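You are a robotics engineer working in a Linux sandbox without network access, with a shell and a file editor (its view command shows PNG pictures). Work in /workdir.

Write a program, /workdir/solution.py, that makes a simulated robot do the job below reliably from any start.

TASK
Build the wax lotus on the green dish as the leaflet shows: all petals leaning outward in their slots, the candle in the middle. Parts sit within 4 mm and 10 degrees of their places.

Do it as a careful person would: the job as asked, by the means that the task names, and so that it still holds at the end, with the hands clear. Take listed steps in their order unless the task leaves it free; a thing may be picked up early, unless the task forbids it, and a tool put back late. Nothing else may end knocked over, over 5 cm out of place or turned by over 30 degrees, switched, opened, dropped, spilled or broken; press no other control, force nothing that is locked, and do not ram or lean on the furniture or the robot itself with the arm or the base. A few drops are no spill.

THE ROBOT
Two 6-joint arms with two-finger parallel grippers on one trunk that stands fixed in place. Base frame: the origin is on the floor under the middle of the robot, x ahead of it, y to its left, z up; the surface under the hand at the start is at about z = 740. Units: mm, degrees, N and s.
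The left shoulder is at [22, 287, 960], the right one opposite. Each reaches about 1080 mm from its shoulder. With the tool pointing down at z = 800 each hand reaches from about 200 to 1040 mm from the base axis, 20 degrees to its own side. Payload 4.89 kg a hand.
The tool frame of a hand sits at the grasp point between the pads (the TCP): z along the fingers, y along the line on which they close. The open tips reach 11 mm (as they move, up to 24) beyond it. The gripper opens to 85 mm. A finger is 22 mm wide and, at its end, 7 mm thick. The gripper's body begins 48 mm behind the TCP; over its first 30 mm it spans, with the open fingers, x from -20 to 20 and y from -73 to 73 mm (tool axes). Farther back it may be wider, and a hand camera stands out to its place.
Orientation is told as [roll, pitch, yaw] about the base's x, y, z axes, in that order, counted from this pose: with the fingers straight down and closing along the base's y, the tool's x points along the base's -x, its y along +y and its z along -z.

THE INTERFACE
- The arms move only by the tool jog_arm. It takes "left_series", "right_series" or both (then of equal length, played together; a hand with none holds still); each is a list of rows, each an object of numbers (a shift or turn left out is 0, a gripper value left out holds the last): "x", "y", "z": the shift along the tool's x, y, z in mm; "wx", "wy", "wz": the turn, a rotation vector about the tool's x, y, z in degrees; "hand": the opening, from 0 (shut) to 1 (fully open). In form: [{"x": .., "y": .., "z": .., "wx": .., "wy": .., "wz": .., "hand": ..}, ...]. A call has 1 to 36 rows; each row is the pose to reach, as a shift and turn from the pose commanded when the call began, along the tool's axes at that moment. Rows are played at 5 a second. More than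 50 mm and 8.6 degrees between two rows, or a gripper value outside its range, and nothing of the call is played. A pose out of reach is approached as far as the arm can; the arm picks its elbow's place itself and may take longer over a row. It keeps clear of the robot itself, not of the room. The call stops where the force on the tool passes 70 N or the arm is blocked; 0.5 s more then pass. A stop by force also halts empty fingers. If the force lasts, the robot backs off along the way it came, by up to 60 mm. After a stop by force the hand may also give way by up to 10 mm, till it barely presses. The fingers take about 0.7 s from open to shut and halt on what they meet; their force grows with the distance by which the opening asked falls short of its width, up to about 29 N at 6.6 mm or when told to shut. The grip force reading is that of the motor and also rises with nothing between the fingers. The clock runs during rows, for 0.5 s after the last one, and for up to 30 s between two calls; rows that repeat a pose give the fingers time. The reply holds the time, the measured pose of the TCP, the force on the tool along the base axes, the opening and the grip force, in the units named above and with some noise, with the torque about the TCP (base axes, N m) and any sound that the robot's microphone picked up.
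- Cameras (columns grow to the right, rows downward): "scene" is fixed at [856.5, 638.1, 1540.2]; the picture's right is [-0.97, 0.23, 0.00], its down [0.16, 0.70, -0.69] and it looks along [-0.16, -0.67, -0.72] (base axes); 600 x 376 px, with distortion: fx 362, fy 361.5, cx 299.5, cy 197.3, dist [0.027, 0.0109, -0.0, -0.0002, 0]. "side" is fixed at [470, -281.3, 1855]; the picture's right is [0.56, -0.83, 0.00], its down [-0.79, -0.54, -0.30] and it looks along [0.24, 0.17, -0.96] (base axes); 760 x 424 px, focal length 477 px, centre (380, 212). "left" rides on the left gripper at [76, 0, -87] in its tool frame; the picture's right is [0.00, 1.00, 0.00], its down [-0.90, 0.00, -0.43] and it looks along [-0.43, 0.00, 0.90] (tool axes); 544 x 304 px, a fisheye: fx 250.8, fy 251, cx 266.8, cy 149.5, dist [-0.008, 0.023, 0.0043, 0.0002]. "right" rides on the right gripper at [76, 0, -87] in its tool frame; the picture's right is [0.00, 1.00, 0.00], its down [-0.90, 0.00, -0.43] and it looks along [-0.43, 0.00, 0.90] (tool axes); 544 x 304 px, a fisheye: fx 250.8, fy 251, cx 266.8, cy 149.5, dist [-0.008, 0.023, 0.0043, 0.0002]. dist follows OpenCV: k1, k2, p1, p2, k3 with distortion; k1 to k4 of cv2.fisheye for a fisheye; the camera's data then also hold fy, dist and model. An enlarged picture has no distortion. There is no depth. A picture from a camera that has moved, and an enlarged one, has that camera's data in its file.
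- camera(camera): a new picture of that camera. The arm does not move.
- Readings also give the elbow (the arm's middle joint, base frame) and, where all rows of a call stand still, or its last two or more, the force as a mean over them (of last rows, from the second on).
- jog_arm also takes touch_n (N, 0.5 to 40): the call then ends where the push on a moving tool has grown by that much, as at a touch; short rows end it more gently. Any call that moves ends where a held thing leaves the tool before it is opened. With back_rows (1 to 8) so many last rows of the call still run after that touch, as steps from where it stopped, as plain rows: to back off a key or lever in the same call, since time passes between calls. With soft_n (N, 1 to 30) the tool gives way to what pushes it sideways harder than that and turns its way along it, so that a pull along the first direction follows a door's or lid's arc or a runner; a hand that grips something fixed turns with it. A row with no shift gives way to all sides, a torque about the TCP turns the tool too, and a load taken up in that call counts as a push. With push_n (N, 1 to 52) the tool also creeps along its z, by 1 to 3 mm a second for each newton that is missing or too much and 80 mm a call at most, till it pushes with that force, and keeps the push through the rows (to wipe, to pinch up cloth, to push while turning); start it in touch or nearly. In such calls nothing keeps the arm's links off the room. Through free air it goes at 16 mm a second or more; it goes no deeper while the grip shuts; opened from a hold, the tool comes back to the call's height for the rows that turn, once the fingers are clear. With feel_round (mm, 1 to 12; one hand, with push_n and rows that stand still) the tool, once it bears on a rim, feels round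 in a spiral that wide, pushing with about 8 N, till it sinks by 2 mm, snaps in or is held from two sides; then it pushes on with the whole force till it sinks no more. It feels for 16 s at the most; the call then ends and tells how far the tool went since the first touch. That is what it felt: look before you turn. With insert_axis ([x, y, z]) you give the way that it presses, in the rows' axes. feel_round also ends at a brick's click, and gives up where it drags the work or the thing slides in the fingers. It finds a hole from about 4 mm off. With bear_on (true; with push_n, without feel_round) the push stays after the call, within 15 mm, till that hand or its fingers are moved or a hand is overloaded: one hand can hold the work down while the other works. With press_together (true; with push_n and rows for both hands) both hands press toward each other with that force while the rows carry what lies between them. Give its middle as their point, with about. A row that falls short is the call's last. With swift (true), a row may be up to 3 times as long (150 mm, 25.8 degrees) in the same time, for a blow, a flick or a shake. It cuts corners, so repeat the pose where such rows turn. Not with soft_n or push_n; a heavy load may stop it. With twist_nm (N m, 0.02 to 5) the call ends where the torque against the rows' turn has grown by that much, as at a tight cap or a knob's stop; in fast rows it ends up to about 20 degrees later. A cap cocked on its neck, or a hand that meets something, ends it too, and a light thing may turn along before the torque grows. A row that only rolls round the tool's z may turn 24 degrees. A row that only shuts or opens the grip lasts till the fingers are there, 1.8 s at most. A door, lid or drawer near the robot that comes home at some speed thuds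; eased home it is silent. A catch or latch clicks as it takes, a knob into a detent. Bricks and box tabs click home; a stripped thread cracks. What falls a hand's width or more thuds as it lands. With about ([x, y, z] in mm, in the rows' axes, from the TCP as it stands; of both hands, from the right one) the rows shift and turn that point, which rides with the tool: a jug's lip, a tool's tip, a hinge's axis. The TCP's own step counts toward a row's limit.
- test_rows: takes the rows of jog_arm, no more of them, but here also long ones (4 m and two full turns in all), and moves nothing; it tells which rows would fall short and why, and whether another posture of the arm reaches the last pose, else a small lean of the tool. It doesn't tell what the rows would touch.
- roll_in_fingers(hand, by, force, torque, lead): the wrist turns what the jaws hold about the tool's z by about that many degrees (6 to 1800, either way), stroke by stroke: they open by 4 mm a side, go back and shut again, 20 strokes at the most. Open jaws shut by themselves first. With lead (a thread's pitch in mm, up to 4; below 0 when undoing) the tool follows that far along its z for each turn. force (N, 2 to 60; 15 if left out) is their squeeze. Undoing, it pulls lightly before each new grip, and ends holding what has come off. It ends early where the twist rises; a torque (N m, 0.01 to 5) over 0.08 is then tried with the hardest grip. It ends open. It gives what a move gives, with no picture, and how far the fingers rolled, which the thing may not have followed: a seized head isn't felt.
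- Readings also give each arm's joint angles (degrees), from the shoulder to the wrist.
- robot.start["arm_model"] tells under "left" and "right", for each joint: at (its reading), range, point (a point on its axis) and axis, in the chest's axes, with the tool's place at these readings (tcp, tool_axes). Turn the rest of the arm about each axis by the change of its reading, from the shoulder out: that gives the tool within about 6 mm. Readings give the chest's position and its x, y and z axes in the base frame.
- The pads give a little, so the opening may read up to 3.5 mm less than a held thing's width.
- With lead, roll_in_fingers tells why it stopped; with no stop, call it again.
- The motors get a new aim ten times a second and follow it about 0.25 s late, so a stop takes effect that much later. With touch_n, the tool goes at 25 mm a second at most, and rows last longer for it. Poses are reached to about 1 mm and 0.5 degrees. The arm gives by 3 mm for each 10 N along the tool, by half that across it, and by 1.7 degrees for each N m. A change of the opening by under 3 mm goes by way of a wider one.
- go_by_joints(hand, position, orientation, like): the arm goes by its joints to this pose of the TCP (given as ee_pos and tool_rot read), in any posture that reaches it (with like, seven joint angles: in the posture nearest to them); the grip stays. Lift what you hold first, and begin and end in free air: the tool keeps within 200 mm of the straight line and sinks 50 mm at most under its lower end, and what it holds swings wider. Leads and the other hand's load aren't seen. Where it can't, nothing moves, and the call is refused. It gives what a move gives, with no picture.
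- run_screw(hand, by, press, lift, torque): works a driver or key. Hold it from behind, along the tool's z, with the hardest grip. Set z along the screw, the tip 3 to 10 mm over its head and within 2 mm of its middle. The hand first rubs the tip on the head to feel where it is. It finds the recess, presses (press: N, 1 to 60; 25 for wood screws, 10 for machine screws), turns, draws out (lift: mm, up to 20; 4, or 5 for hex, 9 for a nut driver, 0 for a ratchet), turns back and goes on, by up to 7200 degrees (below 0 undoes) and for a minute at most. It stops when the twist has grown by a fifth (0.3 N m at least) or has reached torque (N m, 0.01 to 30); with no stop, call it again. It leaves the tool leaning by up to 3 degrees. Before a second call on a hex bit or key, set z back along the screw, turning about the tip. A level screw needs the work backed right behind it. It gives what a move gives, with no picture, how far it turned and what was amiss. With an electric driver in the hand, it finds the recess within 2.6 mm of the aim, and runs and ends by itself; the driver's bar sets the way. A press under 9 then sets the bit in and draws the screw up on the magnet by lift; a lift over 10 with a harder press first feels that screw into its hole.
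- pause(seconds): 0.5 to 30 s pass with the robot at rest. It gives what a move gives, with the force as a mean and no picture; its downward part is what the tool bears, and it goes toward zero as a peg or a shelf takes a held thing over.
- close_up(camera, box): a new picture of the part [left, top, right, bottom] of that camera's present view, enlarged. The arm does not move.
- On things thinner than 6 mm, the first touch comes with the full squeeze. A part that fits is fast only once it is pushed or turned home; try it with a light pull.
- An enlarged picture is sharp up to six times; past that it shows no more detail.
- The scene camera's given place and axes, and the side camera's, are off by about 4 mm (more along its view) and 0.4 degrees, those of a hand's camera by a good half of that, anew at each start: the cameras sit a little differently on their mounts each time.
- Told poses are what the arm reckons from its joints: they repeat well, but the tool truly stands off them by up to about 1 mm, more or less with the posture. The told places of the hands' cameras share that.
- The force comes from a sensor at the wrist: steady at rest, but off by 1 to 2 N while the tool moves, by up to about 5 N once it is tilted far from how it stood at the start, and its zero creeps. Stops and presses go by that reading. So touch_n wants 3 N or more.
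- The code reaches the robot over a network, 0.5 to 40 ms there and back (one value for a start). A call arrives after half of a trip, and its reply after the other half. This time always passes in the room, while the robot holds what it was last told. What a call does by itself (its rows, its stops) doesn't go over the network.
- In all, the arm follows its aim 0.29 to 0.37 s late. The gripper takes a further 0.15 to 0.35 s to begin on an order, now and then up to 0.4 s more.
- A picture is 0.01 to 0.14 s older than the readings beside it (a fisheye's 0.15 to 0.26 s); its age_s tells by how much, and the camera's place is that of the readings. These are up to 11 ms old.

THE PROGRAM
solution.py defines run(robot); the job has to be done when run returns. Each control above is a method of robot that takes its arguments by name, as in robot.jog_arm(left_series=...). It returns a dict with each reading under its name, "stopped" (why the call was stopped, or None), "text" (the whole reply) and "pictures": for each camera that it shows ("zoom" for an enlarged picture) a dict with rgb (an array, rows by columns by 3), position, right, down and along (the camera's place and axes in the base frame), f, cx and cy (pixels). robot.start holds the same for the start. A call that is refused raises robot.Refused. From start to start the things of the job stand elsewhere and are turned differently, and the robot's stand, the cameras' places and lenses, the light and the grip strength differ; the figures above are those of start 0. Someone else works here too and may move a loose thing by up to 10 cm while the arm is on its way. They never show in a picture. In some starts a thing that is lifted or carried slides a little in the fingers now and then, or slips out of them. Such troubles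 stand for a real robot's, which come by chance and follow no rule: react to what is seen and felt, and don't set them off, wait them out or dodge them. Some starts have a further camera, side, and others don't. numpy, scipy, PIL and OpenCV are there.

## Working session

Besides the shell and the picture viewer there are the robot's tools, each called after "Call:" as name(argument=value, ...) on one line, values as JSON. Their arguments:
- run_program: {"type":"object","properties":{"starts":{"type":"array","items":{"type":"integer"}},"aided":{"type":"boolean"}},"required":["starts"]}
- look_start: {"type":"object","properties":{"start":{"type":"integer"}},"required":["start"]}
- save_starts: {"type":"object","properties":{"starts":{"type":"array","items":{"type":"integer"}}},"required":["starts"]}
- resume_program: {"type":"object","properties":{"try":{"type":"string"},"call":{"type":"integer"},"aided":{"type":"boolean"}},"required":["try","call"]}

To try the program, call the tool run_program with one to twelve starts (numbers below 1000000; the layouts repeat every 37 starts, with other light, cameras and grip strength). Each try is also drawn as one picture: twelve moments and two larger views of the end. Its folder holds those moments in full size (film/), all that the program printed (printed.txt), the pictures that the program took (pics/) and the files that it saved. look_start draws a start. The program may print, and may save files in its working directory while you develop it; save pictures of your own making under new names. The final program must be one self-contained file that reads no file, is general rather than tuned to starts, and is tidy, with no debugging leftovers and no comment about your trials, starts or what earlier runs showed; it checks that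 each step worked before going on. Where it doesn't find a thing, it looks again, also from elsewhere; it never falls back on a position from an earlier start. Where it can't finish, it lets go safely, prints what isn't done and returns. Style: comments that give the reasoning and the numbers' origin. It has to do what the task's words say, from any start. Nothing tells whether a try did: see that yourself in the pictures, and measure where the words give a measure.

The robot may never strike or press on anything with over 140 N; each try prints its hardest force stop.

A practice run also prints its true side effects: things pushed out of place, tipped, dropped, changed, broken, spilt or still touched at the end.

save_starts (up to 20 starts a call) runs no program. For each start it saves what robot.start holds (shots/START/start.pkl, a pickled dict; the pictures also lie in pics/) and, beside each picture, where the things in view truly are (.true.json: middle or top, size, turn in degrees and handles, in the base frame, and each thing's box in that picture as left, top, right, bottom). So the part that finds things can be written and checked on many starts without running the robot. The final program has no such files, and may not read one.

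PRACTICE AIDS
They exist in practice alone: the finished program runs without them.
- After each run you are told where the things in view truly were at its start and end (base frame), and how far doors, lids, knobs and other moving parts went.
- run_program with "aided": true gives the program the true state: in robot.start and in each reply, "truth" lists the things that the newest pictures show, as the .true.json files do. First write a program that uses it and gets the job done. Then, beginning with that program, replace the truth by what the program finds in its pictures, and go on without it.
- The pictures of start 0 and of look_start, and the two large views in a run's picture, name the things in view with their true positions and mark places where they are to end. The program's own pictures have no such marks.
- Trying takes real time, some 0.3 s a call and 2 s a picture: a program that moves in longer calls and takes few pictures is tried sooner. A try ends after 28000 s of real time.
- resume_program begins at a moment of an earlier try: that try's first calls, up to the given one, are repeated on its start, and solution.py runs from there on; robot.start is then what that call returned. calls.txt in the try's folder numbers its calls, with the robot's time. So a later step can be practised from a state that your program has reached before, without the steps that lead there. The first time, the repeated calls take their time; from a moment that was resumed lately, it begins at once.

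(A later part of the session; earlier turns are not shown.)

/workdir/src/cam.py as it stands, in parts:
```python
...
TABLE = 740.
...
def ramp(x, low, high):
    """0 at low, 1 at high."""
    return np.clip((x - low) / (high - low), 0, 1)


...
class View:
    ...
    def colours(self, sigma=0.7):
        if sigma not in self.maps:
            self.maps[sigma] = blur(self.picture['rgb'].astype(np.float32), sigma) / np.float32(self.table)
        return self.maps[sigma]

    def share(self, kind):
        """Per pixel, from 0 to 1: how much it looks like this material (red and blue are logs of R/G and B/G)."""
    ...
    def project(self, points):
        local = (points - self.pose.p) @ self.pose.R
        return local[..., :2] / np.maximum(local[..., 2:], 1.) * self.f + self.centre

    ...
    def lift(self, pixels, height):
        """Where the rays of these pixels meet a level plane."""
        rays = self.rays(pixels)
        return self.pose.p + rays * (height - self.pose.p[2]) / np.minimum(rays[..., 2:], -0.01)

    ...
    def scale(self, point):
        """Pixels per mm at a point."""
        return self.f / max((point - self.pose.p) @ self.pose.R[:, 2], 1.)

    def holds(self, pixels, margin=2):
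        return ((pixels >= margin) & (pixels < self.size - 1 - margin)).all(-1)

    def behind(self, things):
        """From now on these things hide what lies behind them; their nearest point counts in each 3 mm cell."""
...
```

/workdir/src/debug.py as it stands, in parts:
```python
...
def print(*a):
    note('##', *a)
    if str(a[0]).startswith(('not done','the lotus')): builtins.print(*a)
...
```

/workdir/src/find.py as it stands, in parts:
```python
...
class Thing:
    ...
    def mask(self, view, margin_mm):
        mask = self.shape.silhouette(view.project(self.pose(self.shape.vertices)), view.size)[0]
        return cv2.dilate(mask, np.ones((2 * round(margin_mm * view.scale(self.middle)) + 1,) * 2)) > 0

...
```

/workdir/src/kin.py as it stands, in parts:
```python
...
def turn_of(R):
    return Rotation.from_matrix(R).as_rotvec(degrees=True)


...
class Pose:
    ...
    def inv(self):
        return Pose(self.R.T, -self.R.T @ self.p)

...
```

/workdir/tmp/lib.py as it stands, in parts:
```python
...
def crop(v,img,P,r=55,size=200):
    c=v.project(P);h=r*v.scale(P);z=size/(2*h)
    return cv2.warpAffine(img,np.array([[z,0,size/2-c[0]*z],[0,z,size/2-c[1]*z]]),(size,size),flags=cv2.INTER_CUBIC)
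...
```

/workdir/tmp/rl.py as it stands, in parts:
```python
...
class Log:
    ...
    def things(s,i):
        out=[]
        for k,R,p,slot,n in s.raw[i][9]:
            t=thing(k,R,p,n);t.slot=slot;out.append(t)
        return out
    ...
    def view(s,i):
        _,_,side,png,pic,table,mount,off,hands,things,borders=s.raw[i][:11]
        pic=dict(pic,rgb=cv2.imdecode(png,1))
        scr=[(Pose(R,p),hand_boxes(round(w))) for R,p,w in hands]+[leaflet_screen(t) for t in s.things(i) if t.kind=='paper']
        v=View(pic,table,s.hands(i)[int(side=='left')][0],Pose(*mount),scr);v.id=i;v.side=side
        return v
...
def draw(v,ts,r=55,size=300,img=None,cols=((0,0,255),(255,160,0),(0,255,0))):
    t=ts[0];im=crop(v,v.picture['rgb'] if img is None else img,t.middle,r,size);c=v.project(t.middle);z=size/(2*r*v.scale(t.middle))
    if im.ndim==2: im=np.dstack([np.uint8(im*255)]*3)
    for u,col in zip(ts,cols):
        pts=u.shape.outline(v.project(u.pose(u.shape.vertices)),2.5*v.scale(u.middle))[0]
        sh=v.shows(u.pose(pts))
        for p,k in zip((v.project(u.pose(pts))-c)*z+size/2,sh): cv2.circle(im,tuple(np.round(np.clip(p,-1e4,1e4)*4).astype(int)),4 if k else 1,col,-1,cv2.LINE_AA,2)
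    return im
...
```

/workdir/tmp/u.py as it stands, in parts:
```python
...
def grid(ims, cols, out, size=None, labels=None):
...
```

View /workdir/tmp/o.png

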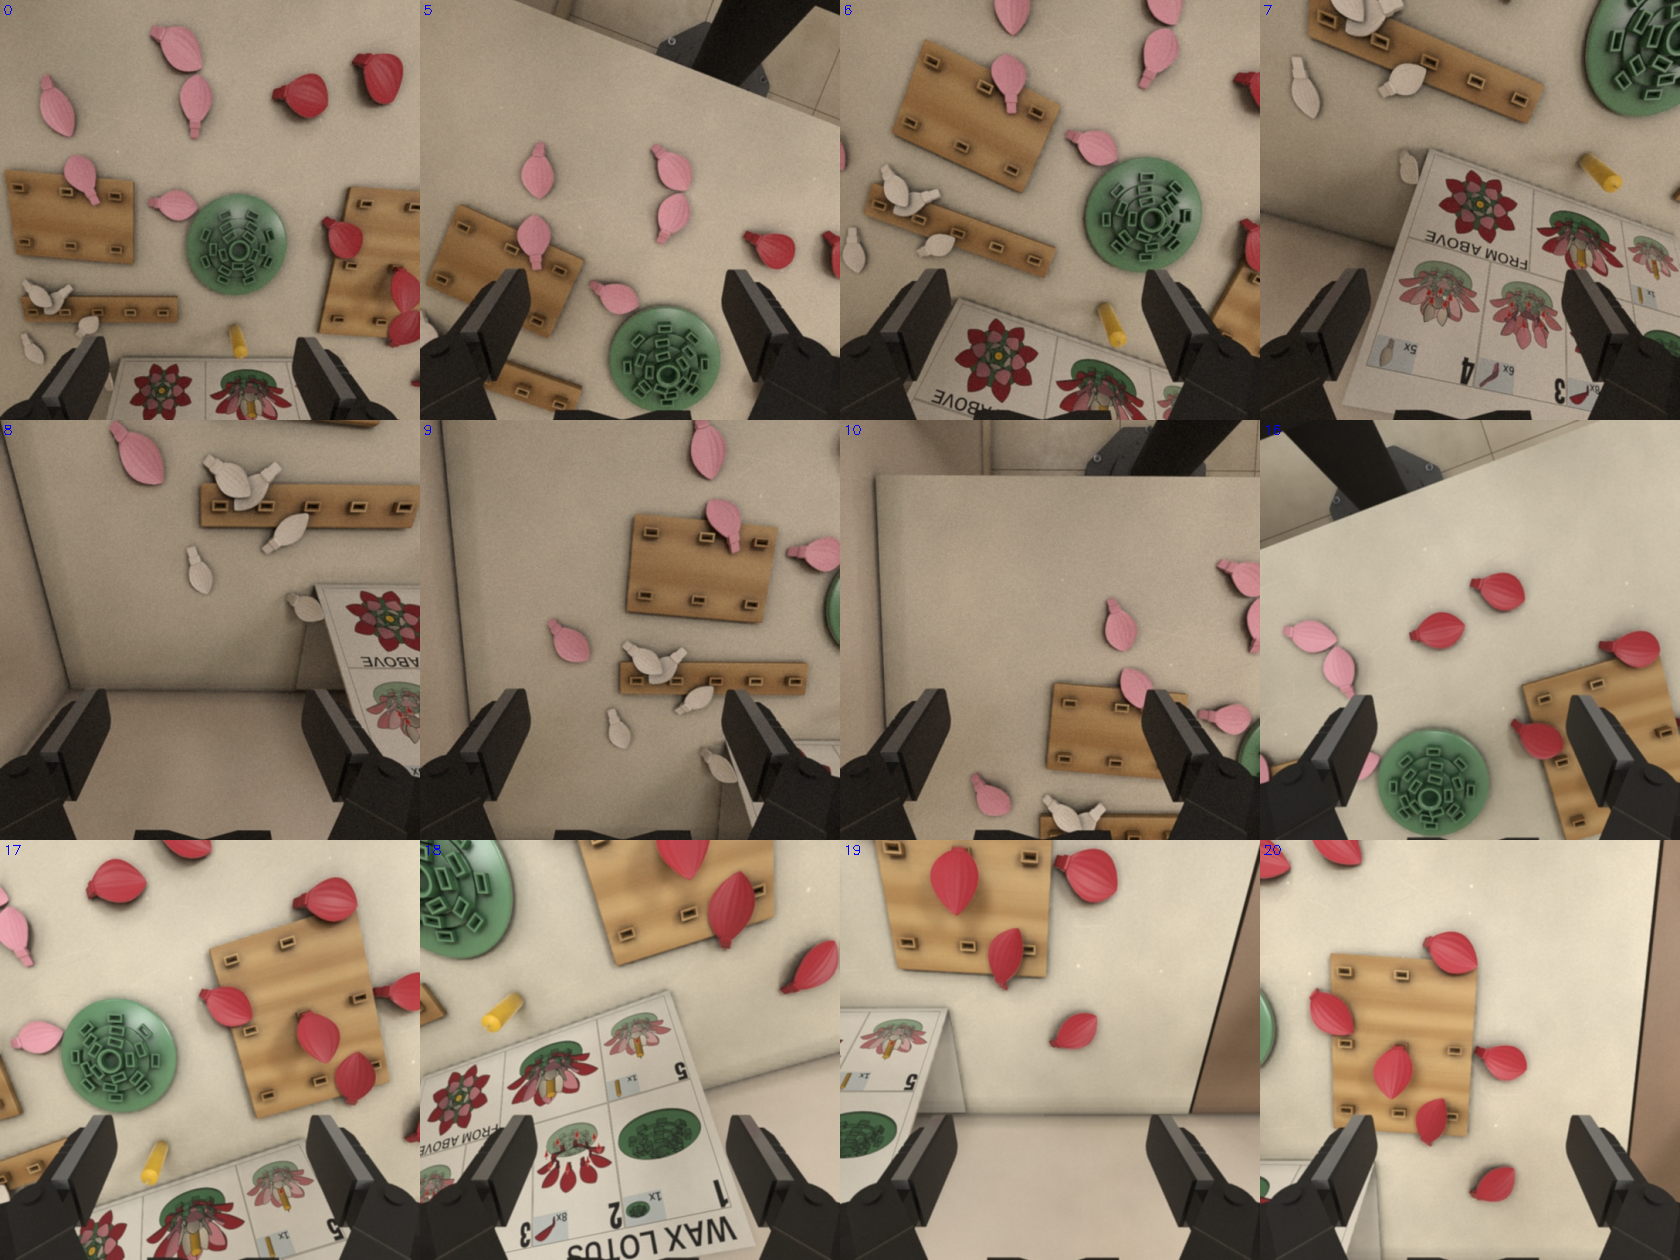

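```bash
cd /workdir; grep -n "searched\|^.*flower" runs/020_start25/log.txt | tail -14 | cut -c1-120; cat > tmp/t2.py <<'EOF'
from rl import *
L=Log('020_start25')
P=np.array([945.9,-225.8,745])
ims=[];labs=[]
for i in sorted(L.raw):
    v=L.view(i)
    if v.holds(v.project(P),20) and (P-v.pose.p)@v.pose.R[:,2]>0 and (i<25 or 195<i<245):
        if np.linalg.norm(v.project(P)-v.size/2)>v.size[0]*.45 and i>25: continue
        im=crop(v,v.picture['rgb'],P,70,200);sh=np.dstack([np.uint8(crop(v,v.share('white'),P,70,200)*255)]*3)
        lf=[t for t in L.things(max(i,30)) if t.kind=='paper'][0]
        m=crop(v,np.float32(lf.mask(v,6)),P,70,200)>.5;sh[m,0]=120
        ims+=[im,sh];labs+=[f'{i} s{v.scale(P):.1f}','']
print(len(ims),lf.pose.p,turn_of(lf.pose.R),lf.pose.inv()(P))
grid(ims[:40],8,'/workdir/tmp/o.png',labels=labs)
EOF
python tmp/t2.py
```

```text
371:  1277  1886 c626 searched [700.6   4.1 755. ] {'red': 0, 'pink': 0, 'white': 0, 'candle': 1}
372:  1290  1900 c632 flower 211 455 0.81 [-0.1  0.1 -0.1]
392:  1345  1971 c664 searched [700.6   4.1 755. ] {'red': 0, 'pink': 0, 'white': 0, 'candle': 1}
394:  1356  1984 c670 searched [ 945.9 -225.8  755. ] {'red': 0, 'pink': 0, 'white': 0, 'candle': 1}
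395:  1369  1999 c676 flower 192 455 0.79 [-0.2  0.1 -0.1]
415:  1424  2075 c708 searched [700.6   4.1 755. ] {'red': 0, 'pink': 0, 'white': 0, 'candle': 1}
416:  1437  2091 c714 flower 156 446 0.75 [-0.1 -0.1  0. ]
436:  1492  2163 c746 searched [700.6   4.1 755. ] {'red': 0, 'pink': 0, 'white': 0, 'candle': 1}
437:  1505  2179 c752 flower 222 463 0.79 [-0.3  0.   0. ]
457:  1558  2249 c784 searched [700.6   4.1 755. ] {'red': 0, 'pink': 0, 'white': 0, 'candle': 1}
458:  1571  2266 c790 flower 183 464 0.75 [-0.2  0.   0.3]
478:  1626  2340 c822 searched [700.6   4.1 755. ] {'red': 0, 'pink': 0, 'white': 0, 'candle': 1}
480:  1637  2355 c828 searched [ 942.6 -226.3  755. ] {'red': 0, 'pink': 0, 'white': 0, 'candle': 1}
481:  1650  2373 c834 flower 130 459 0.70 [-0.3 -0.1 -0.1]
40 [940.6   4.1 740. ] [0. 0. 0.] [   5.3 -229.9    5. ]
```

View /workdir/tmp/o.png

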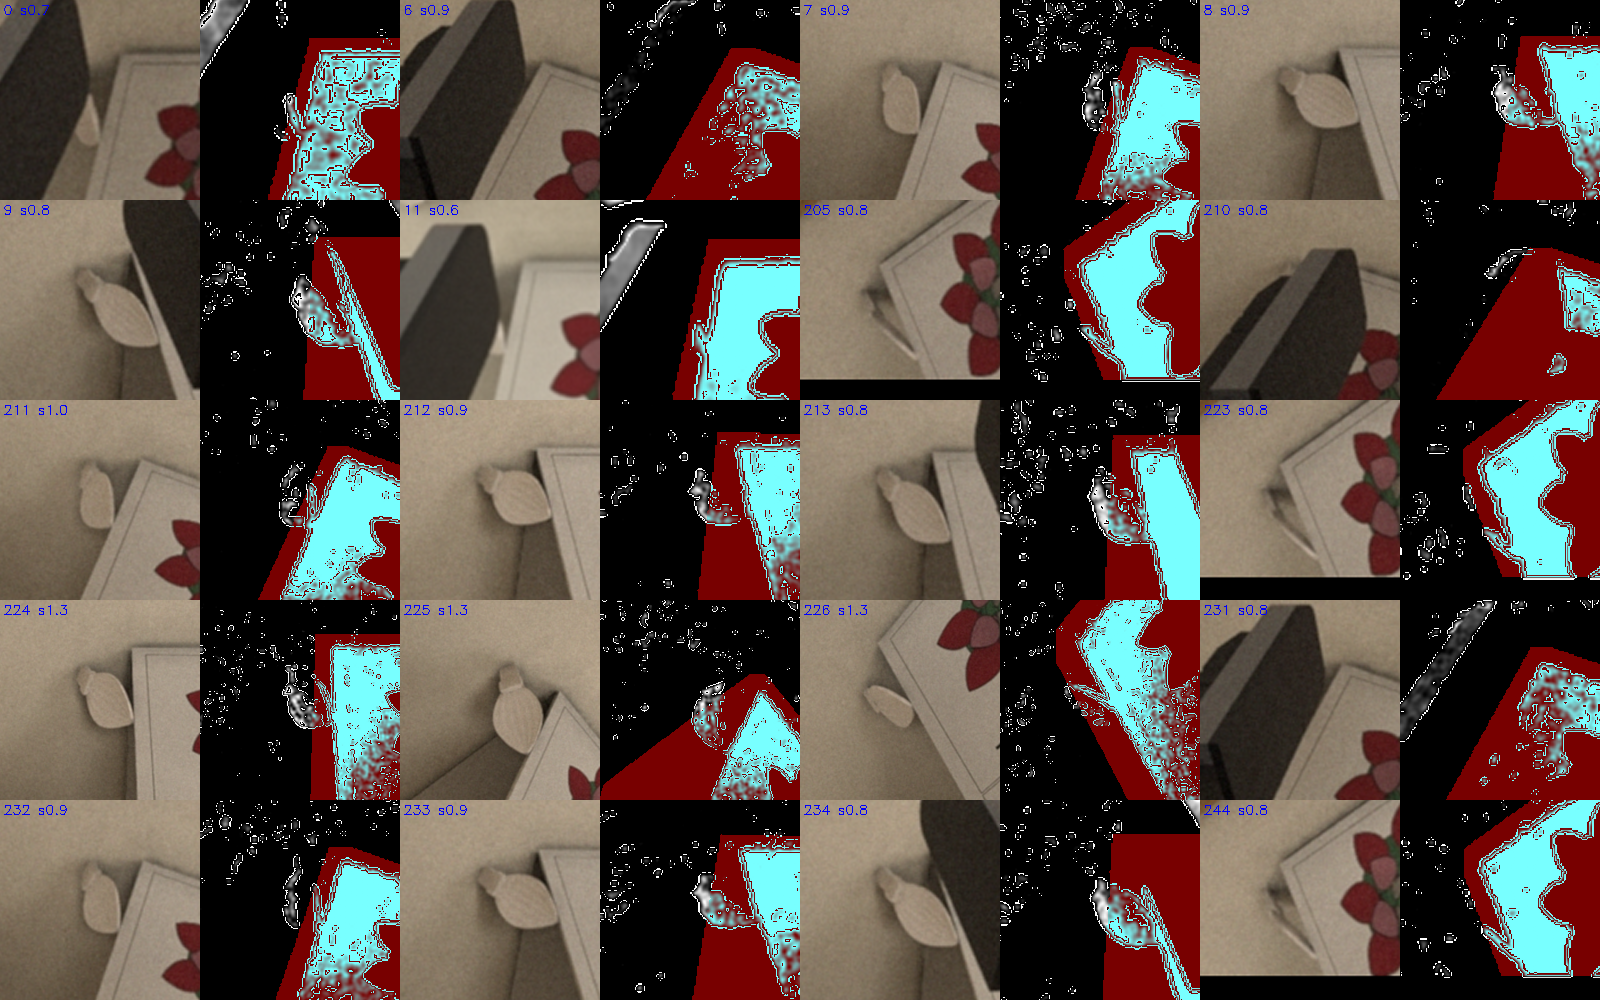

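```bash
cd /workdir; sed -n 176,186p runs/020_start22/log.txt | cut -c1-170; echo ...; sed -n 262,310p runs/020_start22/log.txt | cut -c1-170 | grep -v seated; cat > tmp/t2.py <<'EOF'
from rl import *
L=Log('020_start22')
P=np.array([675,-145,748])
ims=[];labs=[]
for i in sorted(L.raw):
    v=L.view(i)
    if v.holds(v.project(P),30) and (P-v.pose.p)@v.pose.R[:,2]>0 and (101<i<108 or 150<i<186):
        im=crop(v,v.picture['rgb'],P,80,260)
        ps=[t for t in L.things(i) if t.kind=='pink' and t.slot is None and np.linalg.norm(t.middle-P)<60]
        if ps: im=draw(v.behind([t for t in L.things(i) if t.slot is not None or t.kind=='green']),ps,80,260)
        ims+=[im];labs+=[f'{i} s{v.scale(P):.1f}']
        if ps: print(i,ps[0].middle,ps[0].pose.R[2],ps[0].lowest)
grid(ims[:24],6,'/workdir/tmp/o.png',labels=labs)
EOF
python tmp/t2.py
```

```text
   727  1034 c332 pick pink [ 474.3 -104.6  748.3] left edges cost 1.72 tilt 22.00 theta 40.00
   736  1042 c335 closed edges 0.80 43.60 44.00 [0.9 1.  0.9]
   740  1048 c338 held pink q 0.83 views [109] moved [-0.5  0.3 -1.1] [-0.2  0.5 -0.7] up [ 0.1 -8.9  4.6] low 114.36
   740  1048 c338 slot 3 1.32
   744  1054 c340 flower 140 204 0.55 [-0.7 -0.  -0.2]
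   749  1061 c343 dish [-0.8 -0.2  0.1] 236 347
   749  1061 c343 held pink q 0.78 views [111] moved [ 0.3  0.1 -0.1] [ 0.4 -0.2  0.2] up [ 0.1  0.  10. ] low 58.12
   749  1061 c343 aim [-0.6 -0.7 25.1] [ 0.2 -0.4  0.1]
   754  1069 c346 down 0.00 0.00 10.94 0.00 [ 1.  -1.3  1.4]
   754  1071 c347 dish [-0.5 -0.2  0.3] 224 378
   754  1071 c347 held pink q 0.76 views [112] moved [ 0.1  1.  -0.4] [ 0.5 -0.1 -0. ] up [ 0.   0.1 10. ] low 21.77
...
  1043  1523 c472 ## pink part 13 is in place
  1058  1538 c479 rack 0.75 [-0.2 -0.2 -0. ]
  1058  1538 c479 rack 0.63 [ 0.2 -0.1 -0. ]
  1058  1546 c479 searched [ 648.1 -139.3  755. ] {'red': 0, 'pink': 0, 'white': 5, 'candle': 1}
  1074  1561 c485 flower 568 826 0.87 [-0.1 -0.3 -0.3]
  1115  1618 c511 ## found {'red': 0, 'pink': 1, 'white': 5, 'candle': 1}
  1115  1619 c511 ## pushing a pink part into the open
  1115  1696 c511 ## trouble: the pink part is out of reach
  1156  1726 c517 rack 0.70 [ 1.7  0.2 -0. ]
  1156  1726 c517 rack 0.61 [ 0.2  0.1 -0. ]
  1156  1728 c517 searched [ 673.4 -141.8  755. ] {'red': 0, 'pink': 0, 'white': 5, 'candle': 1}
  1168  1743 c523 searched [700.8 -45.  755. ] {'red': 0, 'pink': 0, 'white': 5, 'candle': 1}
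  1181  1756 c529 rack 0.77 [-0.9  0.5 -0. ]
  1181  1756 c529 rack 0.58 [-0.6  0.3 -0. ]
  1181  1760 c529 searched [ 644.1 -137.7  755. ] {'red': 0, 'pink': 0, 'white': 5, 'candle': 1}
  1196  1775 c535 flower 454 816 0.83 [ 0.  -0.1 -0.3]
  1235  1831 c561 ## found {'red': 0, 'pink': 1, 'white': 5, 'candle': 1}
  1235  1834 c561 ## pushing a pink part into the open
  1235  1919 c561 ## trouble: the pink part is out of reach
  1276  1949 c567 rack 0.69 [ 1.5  0.5 -0. ]
  1276  1949 c567 rack 0.55 [ 1.3  0.4 -0. ]
  1276  1953 c567 searched [ 673.3 -142.1  755. ] {'red': 0, 'pink': 0, 'white': 5, 'candle': 1}
102 [ 639.  -189.2  754.9] [ 0.  -0.8  0.6] 740.0
103 [ 639.  -189.2  754.9] [ 0.  -0.8  0.6] 740.0
170 [ 673.4 -141.8  750. ] [-0.5 -0.8  0.4] 740.0
171 [ 673.4 -141.8  750. ] [-0.5 -0.8  0.4] 740.0
172 [ 673.4 -141.8  750. ] [-0.5 -0.8  0.4] 740.0
```

View /workdir/tmp/o.png

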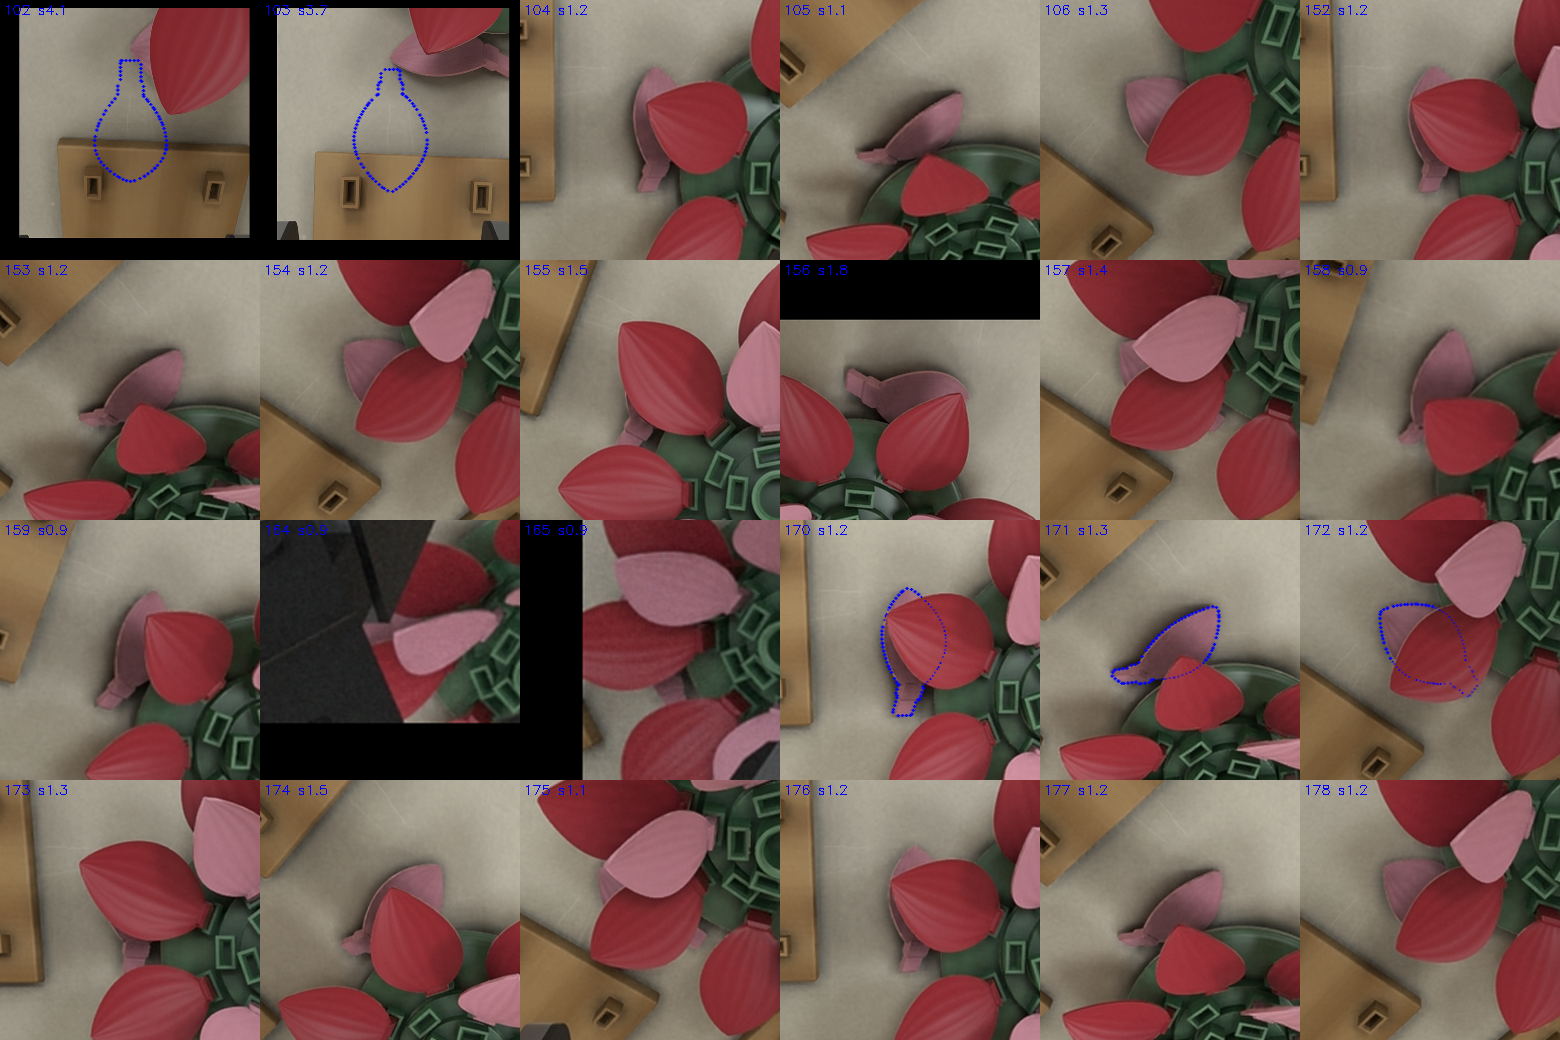

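```bash
cd /workdir; cat > tmp/t2.py <<'EOF'
from rl import *
L=Log('020_start25')
P=np.array([945.9,-225.8,745])
ims=[];labs=[]
def lit(v):
    r,b,bl=cv2.split(np.log(v.colours(1.0)+0.03))
    s=v.scale(v.lift(v.centre,TABLE));n=2*round(19*s)+1
    top=cv2.morphologyEx(b,cv2.MORPH_TOPHAT,cv2.getStructuringElement(cv2.MORPH_ELLIPSE,(n,n)))
    return top,np.minimum(ramp(v.share('pale'),0,.6),ramp(top,.08,.2))
for i,c,r in [(7,P,90),(8,P,90),(9,P,90),(212,P,90),(224,P,90),(225,P,90),(226,P,90),(8,np.array([820,-320,750]),130),(9,np.array([720,-320,750]),190),(6,np.array([720,-220,750]),190)]:
    v=L.view(i);t0=time.time();top,l=lit(v);t=time.time()-t0
    g3=lambda m:np.dstack([np.uint8(crop(v,np.float32(m),c,r,260).clip(0,1)*255)]*3)
    ims+=[crop(v,v.picture['rgb'],c,r,260),g3(top*2.5),g3(l)];labs+=[f'{i} {t:.2f}','','']
grid(ims,6,'/workdir/tmp/o.png',labels=labs)
EOF
python tmp/t2.py
```

```text
(no output)
```

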